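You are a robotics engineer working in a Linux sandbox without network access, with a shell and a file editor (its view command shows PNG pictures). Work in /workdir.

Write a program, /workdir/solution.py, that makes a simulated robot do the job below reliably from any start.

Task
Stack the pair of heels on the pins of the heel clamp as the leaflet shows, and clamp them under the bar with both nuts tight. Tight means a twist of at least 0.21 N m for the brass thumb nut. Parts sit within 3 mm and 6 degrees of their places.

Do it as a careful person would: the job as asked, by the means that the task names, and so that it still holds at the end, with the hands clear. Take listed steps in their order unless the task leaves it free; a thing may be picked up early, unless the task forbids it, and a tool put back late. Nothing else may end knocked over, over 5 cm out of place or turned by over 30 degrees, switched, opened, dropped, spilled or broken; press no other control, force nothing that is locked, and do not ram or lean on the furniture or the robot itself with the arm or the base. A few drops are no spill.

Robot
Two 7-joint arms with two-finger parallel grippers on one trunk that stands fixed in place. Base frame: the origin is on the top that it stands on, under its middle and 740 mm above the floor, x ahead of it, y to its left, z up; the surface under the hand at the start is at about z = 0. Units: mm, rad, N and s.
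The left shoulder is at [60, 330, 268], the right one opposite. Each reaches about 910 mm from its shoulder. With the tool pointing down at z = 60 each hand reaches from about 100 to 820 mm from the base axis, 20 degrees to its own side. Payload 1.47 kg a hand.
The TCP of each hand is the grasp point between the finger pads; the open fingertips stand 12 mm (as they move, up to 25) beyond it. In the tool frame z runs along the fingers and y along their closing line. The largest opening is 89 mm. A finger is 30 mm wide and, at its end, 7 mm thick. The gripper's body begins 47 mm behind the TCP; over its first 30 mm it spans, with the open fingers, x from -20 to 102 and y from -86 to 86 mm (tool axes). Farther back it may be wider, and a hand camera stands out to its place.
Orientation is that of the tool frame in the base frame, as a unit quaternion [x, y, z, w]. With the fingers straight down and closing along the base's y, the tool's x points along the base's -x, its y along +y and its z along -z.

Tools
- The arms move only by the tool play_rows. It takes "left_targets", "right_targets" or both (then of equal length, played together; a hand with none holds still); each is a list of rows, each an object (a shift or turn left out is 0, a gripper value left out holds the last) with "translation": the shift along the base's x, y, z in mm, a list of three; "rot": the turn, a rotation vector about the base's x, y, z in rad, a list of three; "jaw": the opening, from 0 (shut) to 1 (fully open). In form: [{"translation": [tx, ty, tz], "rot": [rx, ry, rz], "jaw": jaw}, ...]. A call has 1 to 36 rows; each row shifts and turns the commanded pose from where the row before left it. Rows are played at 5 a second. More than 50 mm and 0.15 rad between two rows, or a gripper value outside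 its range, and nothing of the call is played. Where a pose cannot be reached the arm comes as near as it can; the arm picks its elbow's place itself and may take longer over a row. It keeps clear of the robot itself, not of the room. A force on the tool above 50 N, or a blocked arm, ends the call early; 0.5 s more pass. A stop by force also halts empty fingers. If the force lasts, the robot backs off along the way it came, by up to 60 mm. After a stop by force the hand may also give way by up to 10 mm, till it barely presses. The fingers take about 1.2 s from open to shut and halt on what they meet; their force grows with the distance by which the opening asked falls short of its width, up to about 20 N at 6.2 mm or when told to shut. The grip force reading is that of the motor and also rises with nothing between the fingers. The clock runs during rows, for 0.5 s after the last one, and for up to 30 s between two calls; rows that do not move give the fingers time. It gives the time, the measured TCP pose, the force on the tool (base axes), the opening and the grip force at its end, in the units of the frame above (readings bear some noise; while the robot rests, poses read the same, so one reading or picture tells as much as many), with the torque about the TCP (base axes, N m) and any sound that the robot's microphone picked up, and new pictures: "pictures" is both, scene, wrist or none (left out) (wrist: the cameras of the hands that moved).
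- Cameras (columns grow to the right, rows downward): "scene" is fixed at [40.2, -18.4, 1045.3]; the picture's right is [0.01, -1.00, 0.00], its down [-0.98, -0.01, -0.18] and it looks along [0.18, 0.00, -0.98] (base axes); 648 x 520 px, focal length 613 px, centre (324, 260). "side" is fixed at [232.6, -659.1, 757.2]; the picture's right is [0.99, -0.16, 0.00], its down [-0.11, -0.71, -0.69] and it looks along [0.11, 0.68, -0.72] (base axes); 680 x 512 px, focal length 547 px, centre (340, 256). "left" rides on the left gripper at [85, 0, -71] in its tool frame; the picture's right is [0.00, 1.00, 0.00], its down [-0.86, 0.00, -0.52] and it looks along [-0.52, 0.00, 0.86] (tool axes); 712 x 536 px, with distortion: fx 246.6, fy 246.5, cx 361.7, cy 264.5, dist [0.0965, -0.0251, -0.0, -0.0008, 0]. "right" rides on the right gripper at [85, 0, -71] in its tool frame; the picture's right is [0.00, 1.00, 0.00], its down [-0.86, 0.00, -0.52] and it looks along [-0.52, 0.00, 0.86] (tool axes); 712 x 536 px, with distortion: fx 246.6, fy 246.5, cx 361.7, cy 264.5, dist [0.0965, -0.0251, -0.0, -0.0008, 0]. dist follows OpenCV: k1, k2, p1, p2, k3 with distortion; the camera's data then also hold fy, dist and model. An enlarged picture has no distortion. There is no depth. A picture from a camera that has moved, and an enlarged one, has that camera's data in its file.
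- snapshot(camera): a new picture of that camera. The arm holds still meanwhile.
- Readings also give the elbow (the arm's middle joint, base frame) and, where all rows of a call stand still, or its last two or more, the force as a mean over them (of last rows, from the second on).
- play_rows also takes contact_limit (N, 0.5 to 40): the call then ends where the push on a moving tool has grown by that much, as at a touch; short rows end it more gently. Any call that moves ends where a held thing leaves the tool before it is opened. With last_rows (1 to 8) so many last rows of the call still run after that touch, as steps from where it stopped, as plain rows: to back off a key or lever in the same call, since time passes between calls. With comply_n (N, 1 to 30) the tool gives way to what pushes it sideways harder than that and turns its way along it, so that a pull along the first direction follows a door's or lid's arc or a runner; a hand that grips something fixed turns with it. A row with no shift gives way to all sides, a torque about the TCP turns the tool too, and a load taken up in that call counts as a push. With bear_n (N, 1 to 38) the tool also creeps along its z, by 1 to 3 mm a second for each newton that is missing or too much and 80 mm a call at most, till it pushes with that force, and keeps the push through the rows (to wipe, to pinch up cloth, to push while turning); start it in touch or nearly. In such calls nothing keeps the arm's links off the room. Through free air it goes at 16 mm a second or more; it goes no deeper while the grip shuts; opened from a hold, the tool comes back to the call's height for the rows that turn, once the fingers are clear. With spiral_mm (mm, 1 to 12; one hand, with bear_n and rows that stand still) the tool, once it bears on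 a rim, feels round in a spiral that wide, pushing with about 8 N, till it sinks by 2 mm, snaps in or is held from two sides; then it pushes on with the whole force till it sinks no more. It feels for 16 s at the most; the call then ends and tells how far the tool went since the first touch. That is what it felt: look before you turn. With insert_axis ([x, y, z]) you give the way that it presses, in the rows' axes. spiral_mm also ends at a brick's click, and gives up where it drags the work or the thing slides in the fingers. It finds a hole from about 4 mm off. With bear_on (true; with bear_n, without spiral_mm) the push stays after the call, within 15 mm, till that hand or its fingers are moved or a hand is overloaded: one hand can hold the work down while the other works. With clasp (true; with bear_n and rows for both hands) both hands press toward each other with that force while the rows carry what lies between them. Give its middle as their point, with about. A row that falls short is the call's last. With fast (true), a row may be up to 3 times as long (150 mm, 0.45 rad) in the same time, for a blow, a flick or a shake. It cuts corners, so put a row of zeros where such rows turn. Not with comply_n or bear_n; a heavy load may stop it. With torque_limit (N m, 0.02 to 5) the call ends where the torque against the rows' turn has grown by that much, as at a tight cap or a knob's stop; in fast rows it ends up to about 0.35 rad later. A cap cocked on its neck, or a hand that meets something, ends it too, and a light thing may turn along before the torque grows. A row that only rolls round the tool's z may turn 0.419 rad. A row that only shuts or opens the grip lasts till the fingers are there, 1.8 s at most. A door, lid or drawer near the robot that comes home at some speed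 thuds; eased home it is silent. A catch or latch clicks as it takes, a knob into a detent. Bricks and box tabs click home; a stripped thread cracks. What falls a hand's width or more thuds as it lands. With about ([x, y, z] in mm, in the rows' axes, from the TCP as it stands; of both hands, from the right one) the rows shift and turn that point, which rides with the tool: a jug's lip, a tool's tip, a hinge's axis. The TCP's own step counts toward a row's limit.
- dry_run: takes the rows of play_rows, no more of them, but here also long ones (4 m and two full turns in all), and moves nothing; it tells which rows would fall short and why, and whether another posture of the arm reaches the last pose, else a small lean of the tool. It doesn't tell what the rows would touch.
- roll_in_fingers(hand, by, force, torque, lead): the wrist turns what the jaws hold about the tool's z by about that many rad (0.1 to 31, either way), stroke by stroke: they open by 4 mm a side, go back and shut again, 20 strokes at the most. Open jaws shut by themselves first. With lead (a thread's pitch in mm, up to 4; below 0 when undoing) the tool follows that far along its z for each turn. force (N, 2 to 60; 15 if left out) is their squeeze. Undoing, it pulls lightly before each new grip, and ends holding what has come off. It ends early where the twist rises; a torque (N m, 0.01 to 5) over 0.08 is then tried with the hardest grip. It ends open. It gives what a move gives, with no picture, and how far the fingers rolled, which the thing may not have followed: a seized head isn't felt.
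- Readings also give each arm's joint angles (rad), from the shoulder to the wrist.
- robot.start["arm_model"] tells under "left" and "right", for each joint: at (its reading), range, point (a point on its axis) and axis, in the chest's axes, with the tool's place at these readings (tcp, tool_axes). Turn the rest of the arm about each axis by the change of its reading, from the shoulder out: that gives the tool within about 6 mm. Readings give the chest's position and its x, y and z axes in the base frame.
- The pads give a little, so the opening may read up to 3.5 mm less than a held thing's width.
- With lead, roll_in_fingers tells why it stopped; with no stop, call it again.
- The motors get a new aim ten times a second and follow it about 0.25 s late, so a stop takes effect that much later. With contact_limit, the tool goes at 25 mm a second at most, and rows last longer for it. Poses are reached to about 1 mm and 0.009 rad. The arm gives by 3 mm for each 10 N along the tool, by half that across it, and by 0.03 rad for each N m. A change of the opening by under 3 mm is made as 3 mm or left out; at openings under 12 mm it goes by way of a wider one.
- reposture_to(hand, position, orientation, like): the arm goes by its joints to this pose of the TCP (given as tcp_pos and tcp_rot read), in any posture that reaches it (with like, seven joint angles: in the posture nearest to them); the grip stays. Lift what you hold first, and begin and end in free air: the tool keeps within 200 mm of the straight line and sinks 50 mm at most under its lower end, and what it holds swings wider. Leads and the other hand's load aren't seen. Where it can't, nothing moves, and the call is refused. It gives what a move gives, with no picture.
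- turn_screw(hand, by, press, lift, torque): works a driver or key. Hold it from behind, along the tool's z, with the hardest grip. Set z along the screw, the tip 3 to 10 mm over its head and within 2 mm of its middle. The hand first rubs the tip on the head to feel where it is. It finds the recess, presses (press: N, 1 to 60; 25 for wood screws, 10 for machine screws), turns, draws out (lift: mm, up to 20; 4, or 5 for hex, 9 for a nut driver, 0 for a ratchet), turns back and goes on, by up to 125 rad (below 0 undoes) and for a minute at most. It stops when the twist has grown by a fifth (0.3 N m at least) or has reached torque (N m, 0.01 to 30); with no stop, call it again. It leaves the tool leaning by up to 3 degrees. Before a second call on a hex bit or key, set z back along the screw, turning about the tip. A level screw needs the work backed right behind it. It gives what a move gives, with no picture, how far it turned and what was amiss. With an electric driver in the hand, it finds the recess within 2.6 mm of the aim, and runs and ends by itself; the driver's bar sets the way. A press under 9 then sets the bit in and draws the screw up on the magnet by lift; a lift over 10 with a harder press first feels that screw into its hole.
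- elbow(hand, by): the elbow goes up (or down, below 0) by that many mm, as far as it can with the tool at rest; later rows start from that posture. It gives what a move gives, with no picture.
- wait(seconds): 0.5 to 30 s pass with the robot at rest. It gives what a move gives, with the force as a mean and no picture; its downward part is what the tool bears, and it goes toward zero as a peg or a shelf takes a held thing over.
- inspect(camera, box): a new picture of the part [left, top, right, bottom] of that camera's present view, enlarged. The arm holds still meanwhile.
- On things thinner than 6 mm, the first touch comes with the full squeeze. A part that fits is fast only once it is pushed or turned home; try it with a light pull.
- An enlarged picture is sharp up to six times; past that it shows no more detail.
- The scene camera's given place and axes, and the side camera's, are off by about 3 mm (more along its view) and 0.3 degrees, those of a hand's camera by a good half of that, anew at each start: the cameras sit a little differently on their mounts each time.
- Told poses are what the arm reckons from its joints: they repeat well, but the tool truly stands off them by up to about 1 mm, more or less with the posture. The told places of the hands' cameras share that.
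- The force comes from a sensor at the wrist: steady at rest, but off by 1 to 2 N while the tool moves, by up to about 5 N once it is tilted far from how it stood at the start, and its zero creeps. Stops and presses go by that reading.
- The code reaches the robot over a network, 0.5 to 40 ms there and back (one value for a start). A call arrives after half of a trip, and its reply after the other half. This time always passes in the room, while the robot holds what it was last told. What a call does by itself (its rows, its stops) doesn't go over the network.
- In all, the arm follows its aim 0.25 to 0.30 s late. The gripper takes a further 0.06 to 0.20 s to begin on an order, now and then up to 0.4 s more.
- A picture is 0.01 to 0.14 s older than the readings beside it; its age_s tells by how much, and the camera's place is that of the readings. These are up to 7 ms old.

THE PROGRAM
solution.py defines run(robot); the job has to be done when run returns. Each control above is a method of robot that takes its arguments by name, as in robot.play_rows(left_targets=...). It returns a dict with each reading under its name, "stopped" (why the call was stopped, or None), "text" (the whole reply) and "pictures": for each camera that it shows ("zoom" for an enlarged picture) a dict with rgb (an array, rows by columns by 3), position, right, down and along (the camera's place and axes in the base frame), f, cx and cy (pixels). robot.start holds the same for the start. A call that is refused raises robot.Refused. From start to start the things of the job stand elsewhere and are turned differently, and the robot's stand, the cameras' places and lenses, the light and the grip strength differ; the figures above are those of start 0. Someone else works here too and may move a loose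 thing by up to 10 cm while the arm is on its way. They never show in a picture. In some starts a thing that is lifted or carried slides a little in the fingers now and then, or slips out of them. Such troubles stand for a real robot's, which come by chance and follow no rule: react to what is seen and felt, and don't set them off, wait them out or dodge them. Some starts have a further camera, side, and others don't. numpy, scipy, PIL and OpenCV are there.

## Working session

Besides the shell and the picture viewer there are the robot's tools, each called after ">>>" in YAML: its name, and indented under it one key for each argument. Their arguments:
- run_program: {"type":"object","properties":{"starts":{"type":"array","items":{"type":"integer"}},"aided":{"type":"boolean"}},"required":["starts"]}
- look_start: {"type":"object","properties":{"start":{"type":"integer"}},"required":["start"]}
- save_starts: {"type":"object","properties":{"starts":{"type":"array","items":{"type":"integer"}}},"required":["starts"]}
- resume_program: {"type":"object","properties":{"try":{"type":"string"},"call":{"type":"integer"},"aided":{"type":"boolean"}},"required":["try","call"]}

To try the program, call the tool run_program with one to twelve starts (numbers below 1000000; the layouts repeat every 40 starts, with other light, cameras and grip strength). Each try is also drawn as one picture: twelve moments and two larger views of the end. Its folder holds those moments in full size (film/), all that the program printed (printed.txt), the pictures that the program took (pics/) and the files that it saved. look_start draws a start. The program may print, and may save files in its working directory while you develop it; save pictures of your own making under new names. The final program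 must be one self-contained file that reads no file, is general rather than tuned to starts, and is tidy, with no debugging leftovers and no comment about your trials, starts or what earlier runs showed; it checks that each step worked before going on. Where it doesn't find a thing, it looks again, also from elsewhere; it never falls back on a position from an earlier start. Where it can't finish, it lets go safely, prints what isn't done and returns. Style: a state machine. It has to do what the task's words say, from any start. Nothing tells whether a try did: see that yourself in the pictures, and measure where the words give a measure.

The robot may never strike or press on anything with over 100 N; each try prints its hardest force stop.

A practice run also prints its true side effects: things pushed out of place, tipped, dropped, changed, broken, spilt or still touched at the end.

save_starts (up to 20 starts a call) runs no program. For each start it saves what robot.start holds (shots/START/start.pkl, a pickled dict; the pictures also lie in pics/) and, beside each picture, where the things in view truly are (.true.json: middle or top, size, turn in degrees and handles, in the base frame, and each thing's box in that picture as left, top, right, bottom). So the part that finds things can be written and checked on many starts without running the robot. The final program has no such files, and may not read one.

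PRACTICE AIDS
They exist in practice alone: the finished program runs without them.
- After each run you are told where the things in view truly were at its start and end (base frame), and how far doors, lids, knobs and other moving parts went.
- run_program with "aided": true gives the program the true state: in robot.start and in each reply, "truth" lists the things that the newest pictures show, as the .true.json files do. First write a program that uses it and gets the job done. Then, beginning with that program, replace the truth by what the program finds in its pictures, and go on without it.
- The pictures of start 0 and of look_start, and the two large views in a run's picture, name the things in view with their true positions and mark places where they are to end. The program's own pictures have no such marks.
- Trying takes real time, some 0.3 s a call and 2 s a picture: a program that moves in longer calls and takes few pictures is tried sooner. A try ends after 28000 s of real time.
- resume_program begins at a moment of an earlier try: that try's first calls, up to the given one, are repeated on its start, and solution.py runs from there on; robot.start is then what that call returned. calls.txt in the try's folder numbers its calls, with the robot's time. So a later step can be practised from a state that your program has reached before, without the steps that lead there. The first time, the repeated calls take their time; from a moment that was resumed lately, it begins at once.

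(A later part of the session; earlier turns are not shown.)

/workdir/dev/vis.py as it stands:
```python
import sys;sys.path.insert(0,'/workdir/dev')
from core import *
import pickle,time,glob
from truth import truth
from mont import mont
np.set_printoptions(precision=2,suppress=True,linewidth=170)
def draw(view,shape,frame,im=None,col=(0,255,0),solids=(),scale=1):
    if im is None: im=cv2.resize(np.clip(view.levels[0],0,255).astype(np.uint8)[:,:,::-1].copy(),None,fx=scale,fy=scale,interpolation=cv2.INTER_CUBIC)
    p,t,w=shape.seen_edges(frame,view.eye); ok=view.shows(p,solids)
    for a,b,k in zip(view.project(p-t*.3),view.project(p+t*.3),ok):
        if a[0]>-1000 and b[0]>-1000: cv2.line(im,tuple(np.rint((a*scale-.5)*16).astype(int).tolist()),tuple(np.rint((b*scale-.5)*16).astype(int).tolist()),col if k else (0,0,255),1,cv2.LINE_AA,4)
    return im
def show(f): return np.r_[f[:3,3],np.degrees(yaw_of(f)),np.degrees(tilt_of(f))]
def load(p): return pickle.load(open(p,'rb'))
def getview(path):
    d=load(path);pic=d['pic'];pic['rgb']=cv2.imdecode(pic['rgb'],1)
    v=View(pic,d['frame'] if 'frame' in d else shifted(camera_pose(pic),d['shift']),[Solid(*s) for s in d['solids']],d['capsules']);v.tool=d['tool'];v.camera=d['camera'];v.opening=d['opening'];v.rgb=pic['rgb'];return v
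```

```bash
cd /workdir; for s in 171 185 174; do echo "#### $s"; n=$(grep -n "!! Setback there is no clear way" runs/027_start$s/log.txt | head -1 | cut -d: -f1); sed -n "$((n-9)),$((n+5))p" runs/027_start$s/log.txt | cut -c1-200; done; echo "#### 179"; n=$(grep -n "cannot be put on" runs/027_start179/log.txt | head -1 | cut -d: -f1); sed -n "$((n-26)),$((n+22))p" runs/027_start179/log.txt | cut -c1-220
```

```text
#### 171
   c177 t284.1 play r n6 d[ 0.   0.  -8.3] r[0. 0. 0.] {'contact_limit': 9.0} -> [290.0, -177.3, 63.4] F[-1.2, -0.4, 4.3] T[-0.1, -0.01, 0.0] o46.1 g25.7 
   c178 t285.7 play r n1 d[0. 0. 0.] r[0. 0. 0.] jaw56  -> [290.0, -177.4, 63.4] F[-0.1, 0.3, -0.2] T[-0.05, -0.02, 0.01] o56.0 g0.1 
   c179 t287.3 play r n5 d[ 0.    0.   52.24] r[0. 0. 0.]  -> [289.0, -177.8, 113.4] F[-0.1, 0.4, -0.4] T[-0.05, -0.01, 0.0] o56.0 g0.1 
== check c179 t287.3 cpu87 rubber tip 
   fit rubber tip v[72] [ 289.73 -177.17   38.46   -6.43    0.17] sup0.90 seen0.89 moved[-0.87 -0.03 -0.35] 0.4
== choose c180 t287.3 cpu87 rubber tip 
== choose c180 t287.3 cpu87 rubber tip 
== examine c180 t287.3 cpu97 rubber tip right grip6.7 cost10.4 ASIDE
   c181 t299.4 repo l   -> [368.1, 345.2, 474.7] F[0.1, -0.7, -0.4] T[0.1, 0.04, -0.07] o58.8 g0.1 
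!! Setback there is no clear way for the right arm
== recover c181 t299.4 cpu97 rubber tip 
== choose c181 t299.4 cpu97 rubber tip 
== examine c181 t299.4 cpu108 rubber tip right grip6.7 cost10.4 ASIDE
   c182 t310.7 repo l   -> [368.1, 345.2, 474.7] F[0.0, -0.8, -0.5] T[0.1, 0.05, -0.07] o58.8 g0.1 
!! Setback there is no clear way for the right arm
#### 185
   c177 t277.9 play r n1 d[ 0.25 -0.05 -1.31] r[ 0.1 -0.   0. ]  -> [284.7, -232.8, 71.2] F[0.1, 0.0, -0.2] T[0.0, 0.01, 0.01] o45.9 g25.7 
   c178 t279.7 play r n6 d[ 0.   0.  -8.3] r[ 0. -0.  0.] {'contact_limit': 9.0} -> [285.4, -233.4, 64.6] F[-0.6, -0.4, 4.5] T[-0.08, 0.01, -0.01] o45.9 g25.8 
   c179 t281.3 play r n1 d[0. 0. 0.] r[0. 0. 0.] jaw56  -> [285.3, -233.5, 64.6] F[0.2, -0.1, 0.0] T[0.01, 0.04, 0.01] o56.4 g0.1 
   c180 t282.9 play r n5 d[ 0.    0.   51.24] r[0. 0. 0.]  -> [284.5, -233.8, 113.8] F[0.2, -0.2, -0.3] T[0.03, 0.03, 0.0] o56.4 g0.0 
== check c180 t282.9 cpu85 rubber tip 
   fit rubber tip v[74] [ 285.85 -233.7    39.13  -40.58    0.19] sup0.95 seen0.71 moved[-0.77  0.44 -0.61] 0.4
== choose c181 t282.9 cpu85 rubber tip 
== choose c181 t282.9 cpu85 rubber tip 
== examine c181 t282.9 cpu94 rubber tip right grip6.7 cost10.7 ASIDE
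!! Setback there is no clear way for the right arm
== recover c181 t282.9 cpu94 rubber tip 
== choose c181 t282.9 cpu94 rubber tip 
== examine c181 t282.9 cpu102 rubber tip right grip6.7 cost10.7 ASIDE
!! Setback there is no clear way for the right arm
== recover c181 t282.9 cpu102 rubber tip 
#### 174
   fit medium lift v[39] [ 290.52  103.74    8.15 -105.57    0.05] sup0.90 seen1.00 moved[-0.2  -0.11 -0.06] 0.3
== grasp c80 t155.8 cpu69 medium lift 
   c81 t156.8 play l n1 d[ 0.03 -0.01 -4.06] r[-0.1  0.2  0.1]  -> [293.0, 103.1, 65.6] F[-0.3, 0.2, -0.1] T[-0.03, -0.05, 0.0] o66.8 g0.1 
   c82 t159.8 play l n12 d[ -0.03   0.   -34.  ] r[ 0.  0. -0.] {'contact_limit': 5.0} -> [293.3, 102.8, 32.3] F[-0.1, 0.3, -0.2] T[-0.05, -0.02, 0.0] o66.8 g0.1 
   c83 t161.4 play l n1 d[0. 0. 0.] r[0. 0. 0.] jaw0  -> [293.2, 102.9, 32.2] F[-0.3, 0.3, 0.1] T[-0.04, -0.03, 0.0] o52.4 g23.7 
   c84 t162.2 play l n1 d[ 0.  0. 10.] r[-0.  0.  0.]  -> [293.1, 102.9, 42.2] F[-0.1, -0.2, -0.3] T[0.03, -0.02, -0.01] o52.4 g23.0 
   c85 t164.2 play l n7 d[ 0.06 -0.01 77.88] r[-0.  0.  0.]  -> [292.9, 103.1, 120.0] F[-0.5, 0.0, -0.3] T[0.0, -0.08, 0.0] o52.4 g23.3 
== carry c85 t164.2 cpu69 medium lift 
   c86 t166.0 repo r   -> [367.9, -345.3, 474.2] F[-0.8, -0.4, -0.2] T[0.06, -0.1, -0.03] o88.7 g0.0 
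!! Setback there is no clear way for the left arm
== recover c86 t166.0 cpu69 medium lift 
== carry c86 t166.0 cpu69 medium lift 
   c87 t167.8 repo r   -> [367.9, -345.3, 474.3] F[-0.8, -0.3, -0.2] T[0.04, -0.09, -0.02] o88.7 g0.1 
!! Setback there is no clear way for the left arm
== recover c87 t167.8 cpu69 medium lift 
#### 179
   fit assembly v[83] [ 242.57 -206.87   41.04   -0.93   11.6 ] sup0.37 seen0.93 moved[-0.03 -1.53 -0.72] 0.91
   fit assembly v[83] [ 241.92 -217.1    49.5    -2.36   25.37] sup0.28 seen0.90 moved[ 0.18 -1.38  1.57] 11.06
   fit assembly v[83] [ 241.98 -218.62   49.26   -3.38   28.17] sup0.30 seen0.93 moved[ 0.07 -1.51 -0.24] 3.04
   fit rubber tip v[83] [ 242.   -206.98   45.78   -4.1     1.56] sup0.71 seen0.88 moved[-0.12 -0.21 -0.76] 2.3
   fit assembly v[84] [ 286.32 -208.69    0.13   -2.71    0.1 ] sup0.78 seen0.87 moved[-0.   -0.58 -0.21] 0.21
   c211 t327.0 play r n1 d[0.03 0.54 0.51] r[-1.5 -0.1  1.4]  -> [242.9, -204.8, 75.9] F[-0.5, 0.6, 1.1] T[-0.01, -0.1, 0.04] o42.2 g23.7 
   fit assembly v[85] [ 243.04 -207.53   45.61   -2.1     2.18] sup0.55 seen0.90 moved[-0.01 -1.24 -1.4 ] 2.11
   fit assembly v[85] [ 243.13 -207.58   45.61   -1.05    2.08] sup0.58 seen0.88 moved[ 0.08 -0.05  0.  ] 1.05
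   fit assembly v[85] [ 243.31 -200.98   40.65   -2.01    0.43] sup0.36 seen0.99 moved[ 0.14 -0.74 -2.86] 0.86
   fit assembly v[85] [ 243.09 -202.29   40.08   -2.5     0.9 ] sup0.41 seen0.99 moved[-0.22 -1.32 -0.57] 0.78
   fit assembly v[85] [ 243.02 -212.02   49.06   -3.04    9.84] sup0.50 seen0.85 moved[ 0.09  0.33 -1.46] 9.71
   fit assembly v[85] [ 243.04 -212.13   48.89   -2.92    9.97] sup0.53 seen0.85 moved[ 0.02 -0.11 -0.18] 0.20
   fit assembly v[85] [ 243.12 -205.75   48.36   -2.97   21.24] sup0.47 seen0.87 moved[ 0.04 -1.95 -1.17] 6.80
   fit assembly v[85] [ 243.36 -208.13   47.33   -3.35   21.41] sup0.53 seen0.87 moved[ 0.25 -2.38 -1.03] 0.42
   fit assembly v[85] [ 243.52 -196.34   46.69   -3.12   16.31] sup0.38 seen0.83 moved[0.32 1.4  0.67] 2.03
   fit assembly v[85] [ 243.54 -195.52   47.13   -3.94   16.47] sup0.47 seen0.79 moved[0.02 0.82 0.44] 0.83
   fit assembly v[85] [ 243.11 -211.97   51.53   -2.56   17.46] sup0.66 seen0.87 moved[ 0.15 -2.12 -1.5 ] 3.02
   fit assembly v[85] [ 243.53 -213.54   50.6    -2.6    18.49] sup0.68 seen0.83 moved[ 0.41 -1.57 -0.94] 1.03
   fit assembly v[85] [ 243.04 -207.23   43.4    -4.      8.99] sup0.46 seen0.90 moved[ 0.02  2.1  -1.79] 5.45
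   fit assembly v[85] [ 243.02 -207.23   43.39   -4.08    9.  ] sup0.44 seen0.91 moved[-0.02 -0.   -0.01] 0.18
   fit assembly v[85] [ 243.01 -206.62   40.94   -1.81   11.51] sup0.34 seen0.96 moved[-0.13 -3.34 -0.75] 2.85
   fit assembly v[85] [ 242.98 -207.63   40.4    -2.06   12.27] sup0.37 seen0.99 moved[-0.03 -1.01 -0.54] 0.80
   fit assembly v[85] [ 243.38 -214.78   50.74   -2.7    23.68] sup0.31 seen0.86 moved[0.48 0.61 2.04] 9.67
   fit assembly v[85] [ 243.51 -214.37   50.87   -3.55   23.59] sup0.36 seen0.85 moved[0.13 0.41 0.13] 0.93
   fit rubber tip v[85] [ 243.53 -213.54   50.6    -2.6    18.49] sup0.68 seen0.83 moved[ 0.47 -7.25  3.58] 18.4
   fit assembly v[86] [ 286.38 -208.11    0.39   -2.75    0.14] sup0.73 seen0.98 moved[0.06 0.58 0.26] 0.08
!! Setback the rubber tip cannot be put on as it is held
== recover c213 t327.0 cpu98 rubber tip 
   c214 t330.1 play r n5 d[ 0.    0.   51.15] r[0. 0. 0.]  -> [242.2, -205.0, 126.8] F[-0.8, 0.9, 0.9] T[-0.05, -0.11, 0.04] o42.2 g23.0 
== carry c214 t330.1 cpu98 rubber tip 
== give_up c214 t330.1 cpu99 rubber tip 
== recover c214 t330.1 cpu99 rubber tip 
== carry c214 t330.1 cpu99 rubber tip 
   c215 t338.1 play r n36 d[  0.     0.   -88.89] r[0. 0. 0.] {'contact_limit': 4.0} -> [242.4, -204.9, 70.3] F[-1.6, 1.3, 1.1] T[-0.01, -0.14, 0.08] o42.2 g23.6 stopped in row 25 (right hand): the force on the tool chan
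   c216 t339.3 play r n1 d[0. 0. 0.] r[0. 0. 0.] jaw52  -> [242.4, -204.9, 70.3] F[-1.1, 0.8, 1.0] T[-0.04, -0.14, 0.07] o51.7 g0.1 
   c217 t340.9 play r n5 d[ 0.    0.   49.78] r[0. 0. 0.]  -> [242.1, -205.0, 120.7] F[-1.0, 0.6, 1.0] T[0.0, -0.13, 0.06] o51.7 g0.0 
== finish c217 t340.9 cpu100 rubber tip 
   c218 t343.3 repo r   -> [367.8, -345.2, 474.4] F[-0.8, 1.1, 0.4] T[-0.16, -0.12, 0.07] o51.7 g0.1 
```

```bash
cd /workdir && n=$(grep -n "thumb nut is not where it was let go" runs/027_start164/log.txt | head -1 | cut -d: -f1); sed -n "$((n-34)),$((n+95))p" runs/027_start164/log.txt | grep -v "repo\|fit assembly" | cut -c1-200
```

```text
   c317 t543.4 play r n1 d[0. 0. 0.] r[0. 0. 0.] jaw43  -> [348.4, -514.4, 136.9] F[0.0, -0.3, 0.6] T[0.04, 0.0, 0.01] o42.4 g0.0 
   fit thumb nut v[112] [ 348.27 -515.56    9.24   26.1     0.38] sup0.86 seen1.00 moved[-0.43 -2.2  -2.01] 0.5
   fit thumb nut v[112] [ 348.26 -515.58    9.26   26.09    0.37] sup0.86 seen1.00 moved[-0.   -0.02  0.02] 0.0
   c319 t548.0 play r n3 d[  0.57  -0.61 -63.61] r[-0.5 -0.1 -0.1]  -> [348.5, -515.2, 73.3] F[-0.2, -0.4, 0.4] T[0.07, -0.02, 0.01] o42.4 g0.1 
   fit thumb nut v[113] [ 347.98 -516.      9.24   -4.44    1.02] sup0.81 seen1.00 moved[-0.28 -0.42 -0.02] 30.5
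   fit thumb nut v[113] [ 347.98 -516.      9.24   -4.44    1.01] sup0.81 seen1.00 moved[-0. -0.  0.] 0.0
== grasp c320 t548.0 cpu179 thumb nut 
   c321 t552.5 play r n1 d[-0.89 -0.67 -4.03] r[ 0.2 -0.6 -0.5]  -> [348.0, -515.7, 69.8] F[-0.2, -0.3, 0.1] T[0.04, -0.03, 0.01] o42.4 g0.1 
   c322 t555.4 play r n12 d[  0.56   0.21 -33.99] r[ 0. -0. -0.] {'contact_limit': 5.0} -> [347.8, -515.6, 36.1] F[-0.3, -0.3, 0.5] T[0.05, -0.04, 0.01] o42.4 g0.0 
   c323 t556.8 play r n1 d[0. 0. 0.] r[0. 0. 0.] jaw0  -> [347.6, -515.4, 35.9] F[-0.3, -0.2, 0.6] T[0.07, -0.01, 0.01] o28.8 g24.3 
   c324 t557.5 play r n1 d[ 0.  0. 10.] r[0. 0. 0.]  -> [347.9, -515.3, 46.3] F[-0.3, -0.3, -0.1] T[0.04, -0.04, 0.01] o28.8 g24.1 
   c325 t559.5 play r n7 d[-1.27 -0.48 77.03] r[0. 0. 0.]  -> [346.4, -515.7, 123.6] F[-0.2, -0.3, -0.3] T[0.05, -0.02, 0.01] o28.8 g23.8 
== carry c325 t559.5 cpu179 thumb nut 
== align c329 t569.2 cpu181 thumb nut 
   fit thumb nut v[114] [ 180.71 -181.33   95.15  129.95    1.11] sup0.89 seen0.80 moved[ 0.95 -0.03 -0.83] 0.8
   c332 t571.6 play r n2 d[ -1.06   0.32 -20.99] r[-0.1  0.7 -0.4]  -> [178.2, -180.8, 101.5] F[-0.3, -0.3, -0.2] T[0.05, -0.04, 0.01] o28.8 g24.1 
   fit thumb nut v[116] [ 178.71 -180.65   74.32  129.42    0.6 ] sup0.86 seen0.80 moved[-0.17  0.02 -0.11] 0.1
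== insert c334 t571.6 cpu182 thumb nut 
   c335 t572.9 play r n1 d[ 0.15 -0.21 -1.92] r[-0.  -0.1 -0.2]  -> [178.2, -180.5, 99.7] F[-0.3, -0.2, -0.3] T[0.04, -0.04, 0.01] o28.8 g24.0 
   c336 t575.3 play r n10 d[ 0.   0.  -9.5] r[ 0.  0. -0.] {'contact_limit': 4.0} -> [178.1, -180.7, 92.8] F[-0.4, -0.3, 0.8] T[0.04, -0.01, 0.01] o28.0 g24.0 stopped in row 10 (right hand): the force
   c337 t576.5 play r n1 d[0. 0. 0.] r[0. 0. 0.] jaw37  -> [179.0, -180.4, 92.9] F[-0.3, -0.4, 0.4] T[0.07, -0.04, 0.01] o37.2 g0.0 
   c338 t577.6 play r n3 d[ 0.    0.   25.53] r[0. 0. 0.]  -> [179.2, -180.7, 118.7] F[-0.4, -0.1, 0.2] T[0.03, -0.06, 0.01] o37.2 g0.1 
== check c338 t577.6 cpu182 thumb nut 
   fit thumb nut v[118] [ 180.67 -181.75   69.17  126.51    5.03] sup0.17 seen1.00 moved[ 2.06 -1.2   3.55] 6.3
   fit thumb nut v[118] [ 180.68 -182.12   68.8   116.39    7.7 ] sup0.15 seen1.00 moved[ 0.01 -0.37 -0.37] 10.5
!! Setback the thumb nut is not where it was let go
== recover c339 t577.6 cpu183 thumb nut 
== search c339 t577.6 cpu183 thumb nut 
   fit thumb nut v[120] [ 257.2  -157.08    2.71    9.08    1.8 ] sup0.97 seen0.84 moved[ 0.12  0.73 -1.46] 1.1
   fit thumb nut v[120] [ 257.3  -157.06    2.7     9.06    1.86] sup0.97 seen0.84 moved[ 0.1   0.02 -0.01] 0.3
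== choose c343 t582.9 cpu185 thumb nut 
== examine c343 t582.9 cpu195 thumb nut left grip0.0 cost0.9
   c347 t602.7 play l n1 d[0. 0. 0.] r[0. 0. 0.] jaw43  -> [256.9, -161.1, 128.8] F[0.3, -1.0, -0.6] T[0.16, 0.04, 0.02] o43.2 g0.0 
   fit thumb nut v[121] [ 258.78 -159.46    0.83    9.31    0.15] sup0.86 seen1.00 moved[ 1.48 -2.4  -1.86] 1.7
   fit thumb nut v[121] [ 258.79 -159.46    0.84    9.31    0.15] sup0.86 seen1.00 moved[0. 0. 0.] 0.0
   c349 t606.8 play l n3 d[  2.17   1.38 -63.64] r[-1.6  0.1  0.3]  -> [258.8, -159.3, 65.4] F[0.2, -1.1, -0.6] T[0.17, 0.04, 0.01] o43.6 g0.0 
   fit thumb nut v[122] [ 258.3  -159.41    0.26    9.12    0.27] sup0.88 seen1.00 moved[-0.49  0.06 -0.57] 0.3
   fit thumb nut v[122] [ 258.3  -159.4     0.26    9.11    0.28] sup0.88 seen1.00 moved[-0.  0.  0.] 0.0
== grasp c350 t606.8 cpu200 thumb nut 
   c351 t610.0 play l n1 d[-0.25  0.03 -4.57] r[ 0.   0.2 -0.2]  -> [258.5, -159.7, 61.0] F[0.0, -1.1, -0.4] T[0.17, 0.02, 0.01] o43.2 g0.1 
   c352 t613.0 play l n12 d[ -0.13   0.11 -34.  ] r[-0. -0. -0.] {'contact_limit': 5.0} -> [258.9, -159.8, 26.6] F[0.3, -1.1, -0.6] T[0.17, 0.05, 0.02] o43.2 g0.0 
   c353 t614.1 play l n1 d[0. 0. 0.] r[0. 0. 0.] jaw0  -> [258.9, -159.9, 27.6] F[0.4, -1.4, 0.8] T[0.2, 0.07, 0.01] o28.8 g24.1 
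   c354 t614.9 play l n1 d[ 0.  0. 10.] r[0. 0. 0.]  -> [258.8, -159.1, 36.5] F[0.2, -0.6, -1.2] T[0.1, 0.03, 0.0] o28.8 g23.6 
   c355 t617.0 play l n8 d[ 0.32 -0.27 85.83] r[0. 0. 0.]  -> [258.9, -158.9, 123.4] F[0.4, -0.9, -1.2] T[0.15, 0.06, 0.01] o28.8 g24.0 
== carry c355 t617.0 cpu200 thumb nut 
== align c356 t620.4 cpu201 thumb nut 
   fit thumb nut v[123] [ 179.62 -180.66   95.61 -110.94    0.28] sup0.85 seen0.80 moved[-0.19  0.21 -0.97] 0.6
   c359 t622.0 play l n2 d[ -0.53  -2.68 -21.36] r[0.3 0.  0.5]  -> [178.9, -183.8, 100.9] F[0.2, -1.0, -1.0] T[0.14, 0.04, 0.01] o28.8 g24.2 
   fit thumb nut v[125] [ 178.74 -183.12   73.63 -110.7     0.57] sup0.84 seen0.80 moved[-0.03  0.08 -0.08] 0.1
== insert c361 t622.0 cpu202 thumb nut 
   c362 t623.3 play l n1 d[-0.54 -0.02 -2.22] r[-0.1  0.1  0.2]  -> [178.4, -184.7, 98.9] F[0.4, -1.0, -1.0] T[0.16, 0.05, 0.01] o28.8 g23.2 
   c363 t625.6 play l n10 d[ 0.   0.  -9.5] r[0. 0. 0.] {'contact_limit': 4.0} -> [178.7, -184.1, 92.0] F[-0.2, -1.1, -0.3] T[0.15, 0.01, 0.02] o28.0 g23.8 stopped in row 9 (left hand): the force on t
   c364 t626.7 play l n1 d[0. 0. 0.] r[0. 0. 0.] jaw37  -> [178.7, -184.1, 91.9] F[0.1, -0.9, -0.4] T[0.13, 0.02, 0.02] o36.8 g0.1 
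   c365 t627.9 play l n3 d[ 0.    0.   26.67] r[0. 0. 0.]  -> [178.6, -183.8, 119.2] F[0.4, -1.1, -0.6] T[0.17, 0.05, 0.01] o36.8 g0.1 
== check c365 t627.9 cpu202 thumb nut 
   fit thumb nut v[127] [ 176.27 -182.67   64.56 -108.92    0.39] sup0.16 seen1.00 moved[-2.27  0.75 -0.18] 1.6
   fit thumb nut v[127] [ 174.25 -179.83   60.39 -109.46    3.46] sup0.19 seen1.00 moved[-2.01  2.83 -4.17] 3.5
!! Setback the thumb nut is not where it was let go
== recover c366 t627.9 cpu202 thumb nut 
== search c366 t627.9 cpu202 thumb nut 
   fit thumb nut v[129] [ 120.52 -150.3    -4.79    3.74    0.77] sup0.53 seen1.00 moved[-13.92   4.98 -18.79] 161.5
   fit thumb nut v[129] [ 120.47 -150.27   -4.89    3.73    0.81] sup0.53 seen1.00 moved[-0.05  0.03 -0.1 ] 0.1
   fit thumb nut v[131] [ 121.74 -146.7    -3.66    3.81   14.61] sup0.44 seen1.00 moved[ 6.48  6.18 -9.53] 72.5
   fit thumb nut v[131] [ 121.69 -146.79   -3.83    4.07   14.45] sup0.44 seen1.00 moved[-0.05 -0.09 -0.16] 0.4
   fit thumb nut v[133] [ 119.21 -151.78   -5.2     3.14    0.78] sup0.60 seen1.00 moved[ -8.16  12.26 -19.2 ] 139.5
   fit thumb nut v[133] [ 119.18 -151.74   -5.28    3.13    0.81] sup0.59 seen1.00 moved[-0.03  0.03 -0.08] 0.0
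   fit thumb nut v[134] [ 132.09 -177.62   47.47   64.     44.71] sup0.21 seen1.00 moved[ 0.97 -0.22 -3.39] 14.4
   fit thumb nut v[134] [ 133.71 -179.06   51.53   77.19   44.38] sup0.23 seen1.00 moved[ 1.61 -1.43  4.06] 12.3
   fit thumb nut v[135] [ 199.39 -314.42   47.95   10.21    0.96] sup0.18 seen0.75 moved[ 4.85  4.5  -2.91] 46.8
   fit thumb nut v[135] [ 198.99 -313.72   48.2    -3.93    3.04] sup0.15 seen1.00 moved[-0.39  0.7   0.25] 14.5
   fit thumb nut v[137] [ 120.61 -150.41   -6.75    4.28    0.88] sup0.69 seen1.00 moved[  5.34  -3.   -20.75] 90.4
   fit thumb nut v[137] [ 120.21 -150.45   -7.35    4.34    1.  ] sup0.69 seen1.00 moved[-0.4  -0.03 -0.6 ] 0.1
== choose c380 t663.1 cpu235 thumb nut 
== examine c380 t663.1 cpu236 thumb nut left grip0.0 cost0.5
   c382 t674.4 play l n1 d[0. 0. 0.] r[0. 0. 0.] jaw43  -> [126.3, -148.7, 126.4] F[0.6, -1.0, -0.3] T[0.16, 0.08, 0.01] o42.8 g0.1 
   fit thumb nut v[138] [ 118.76 -151.21   -4.89   33.58    0.35] sup0.55 seen1.00 moved[-6.04 -1.   -5.02] 29.3
   fit thumb nut v[138] [ 118.75 -151.21   -4.89   33.61    0.35] sup0.55 seen1.00 moved[-0.01 -0.   -0.  ] 0.1
!! Setback the thumb nut is not where it was
== recover c383 t674.4 cpu239 thumb nut 
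== search c383 t674.4 cpu239 thumb nut 
   fit thumb nut v[140] [ 120.16 -149.82   -5.06    3.8     0.15] sup0.55 seen1.00 moved[  7.63  -3.77 -19.06] 93.0
   fit thumb nut v[140] [ 120.14 -149.82   -5.09    3.8     0.15] sup0.55 seen1.00 moved[-0.02  0.   -0.03] 0.0
   fit thumb nut v[142] [ 118.96 -148.22   -4.95    3.79    0.35] sup0.63 seen1.00 moved[  6.26   3.49 -10.82] 54.2
   fit thumb nut v[142] [ 118.96 -148.23   -4.98    3.81    0.36] sup0.63 seen1.00 moved[ 0.   -0.   -0.02] 0.0
== choose c389 t686.6 cpu249 thumb nut 
== examine c389 t686.6 cpu250 thumb nut left grip0.0 cost0.6
   c391 t697.0 play l n1 d[0. 0. 0.] r[0. 0. 0.] jaw43  -> [119.6, -147.7, 126.7] F[0.3, -0.9, -0.2] T[0.15, 0.05, 0.02] o42.8 g0.2 
   fit thumb nut v[143] [ 118.59 -151.19   -5.26    3.73    0.21] sup0.59 seen1.00 moved[-0.85 -4.37 -5.31] 30.1
   fit thumb nut v[143] [ 118.59 -151.2    -5.27    3.73    0.2 ] sup0.59 seen1.00 moved[ 0. -0. -0.] 0.0
!! Setback the thumb nut is not where it was
== recover c392 t697.0 cpu252 thumb nut 
== search c392 t697.0 cpu252 thumb nut 
   fit thumb nut v[145] [ 122.57 -150.01   -5.05    3.77   13.42] sup0.46 seen1.00 moved[  6.58   5.13 -10.91] 71.1
   fit thumb nut v[145] [ 122.54 -150.05   -5.16    3.47   13.41] sup0.47 seen1.00 moved[-0.03 -0.04 -0.12] 0.3
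   fit thumb nut v[147] [ 118.74 -148.17   -4.07   33.54    0.44] sup0.59 seen1.00 moved[ 5.99 -5.49 -9.93] 80.1
   fit thumb nut v[147] [ 118.72 -148.25   -4.42   33.72    0.49] sup0.60 seen1.00 moved[-0.02 -0.09 -0.35] 0.2
   fit thumb nut v[148] [ 169.74 -199.66   59.89    9.65   89.08] sup0.32 seen0.65 moved[-2.22 -0.11  0.89] 21.0
   fit thumb nut v[148] [ 169.69 -199.47   60.23    9.64   89.18] sup0.30 seen0.69 moved[-0.05  0.19  0.34] 0.1
   fit thumb nut v[149] [ 180.05 -221.8    26.06   33.     45.73] sup0.99 seen0.03 moved[ 0.9  -0.34 -1.8 ] 0.9
   fit thumb nut v[149] [ 179.43 -221.32   26.4    32.66   43.17] sup0.52 seen0.05 moved[-0.62  0.47  0.33] 2.8
   fit thumb nut v[150] [ 173.77 -170.48   55.79   -4.16    9.32] sup0.31 seen1.00 moved[-2.08  4.38  3.71] 8.7
   fit thumb nut v[150] [ 175.33 -169.28   55.79   -5.1     9.28] sup0.31 seen1.00 moved[1.56 1.2  0.  ] 6.2
```

```bash
cd /workdir && cat dev/sf.py dev/ins.py; cd dev; python3 sf.py 027_start164 4 116 117 118 125 126 127 138 143; python3 ins.py 027 | grep -i nut
```

```text
from vis import *
# usage: sf.py run cols n1 n2 ...   draws the logged fit on each view
run=sys.argv[1];F=load(f'runs/{run}/fits.pkl');K={k.name:k for k in (CLAMP,*PARTS)};K['assembly']=CLAMP;ims=[]
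for n in sys.argv[3:]:
    v=getview(f'runs/{run}/v{int(n):03d}.pkl');im=v.rgb[:,:,::-1].copy()
    for name,ns,g,f,s in F:
        if ns[-1]==int(n) and name in K and not n.startswith('0'): draw(v,K[name].shape,f,im)
    cv2.putText(im,n,(5,25),0,.9,(255,255,0),2);ims.append(im)
c=int(sys.argv[2]);w=min(712,1800//c);mont(ims,'view/a.png',c,w,w*3//4)
import re,sys,glob,numpy as np
np.set_printoptions(precision=1,suppress=True,linewidth=170)
for d in sorted(glob.glob(f'/workdir/runs/{sys.argv[1]}_*')):
    L=open(d+'/log.txt').read().split('\n');out={}
    for i,l in enumerate(L):
        if l.startswith('== insert'):
            kind=l.split(' ',5)[5].strip();a,b=L[i+1],L[i+2]
            g=lambda s,k:np.array(re.search(k+r'\[([^\]]*)\]',s).group(1).replace(',',' ').split(),float)
            if 'contact' not in b:continue
            p0,p1,d_,F=g(a,'-> '),g(b,'-> '),g(b,' d'),g(b,' F')
            row=re.search(r'stopped in row (\d+)',b);n=re.search(r' n(\d+)',b).group(1)
            fail=L[i+4].startswith('!!')
            out.setdefault(kind,[]).append(f"{'FAIL' if fail else ''}{p1[2]-p0[2]-d_[2]-1.5:.1f}(r{row.group(1) if row else '-'}/{n} F{np.hypot(*F[:2]):.0f},{F[2]:.0f})")
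    print(d[-8:]);[print('   ',k,*v) for k,v in out.items() if len(sys.argv)<3 or sys.argv[2] in k]
    thumb nut -0.2(r10/10 F1,-1) 2.5(r7/10 F1,-0)
    thumb nut 0.3(r9/10 F1,-0) -0.5(r10/10 F0,0)
    thumb nut 1.1(r10/10 F0,1) 1.1(r9/10 F1,-0)
    thumb nut -0.3(r9/10 F1,0) -1.4(r10/10 F1,-3)
    thumb nut -1.1(r10/10 F0,-2) 1.0(r9/10 F1,-1)
    thumb nut 0.9(r9/10 F1,-3) -0.3(r10/10 F1,-0)
    thumb nut 0.0(r10/10 F1,-1) -1.9(r10/10 F1,-3)
    thumb nut 1.7(r9/10 F2,-3) 0.4(r10/10 F1,0)Traceback (most recent call last):
  File "/workdir/dev/sf.py", line 3, in <module>
    run=sys.argv[1];F=load(f'runs/{run}/fits.pkl');K={k.name:k for k in (CLAMP,*PARTS)};K['assembly']=CLAMP;ims=[]
                      ~~~~^^^^^^^^^^^^^^^^^^^^^^^^
  File "/workdir/dev/vis.py", line 14, in load
    def load(p): return pickle.load(open(p,'rb'))
                                    ~~~~^^^^^^^^
FileNotFoundError: [Errno 2] No such file or directory: 'runs/027_start164/fits.pkl'
```

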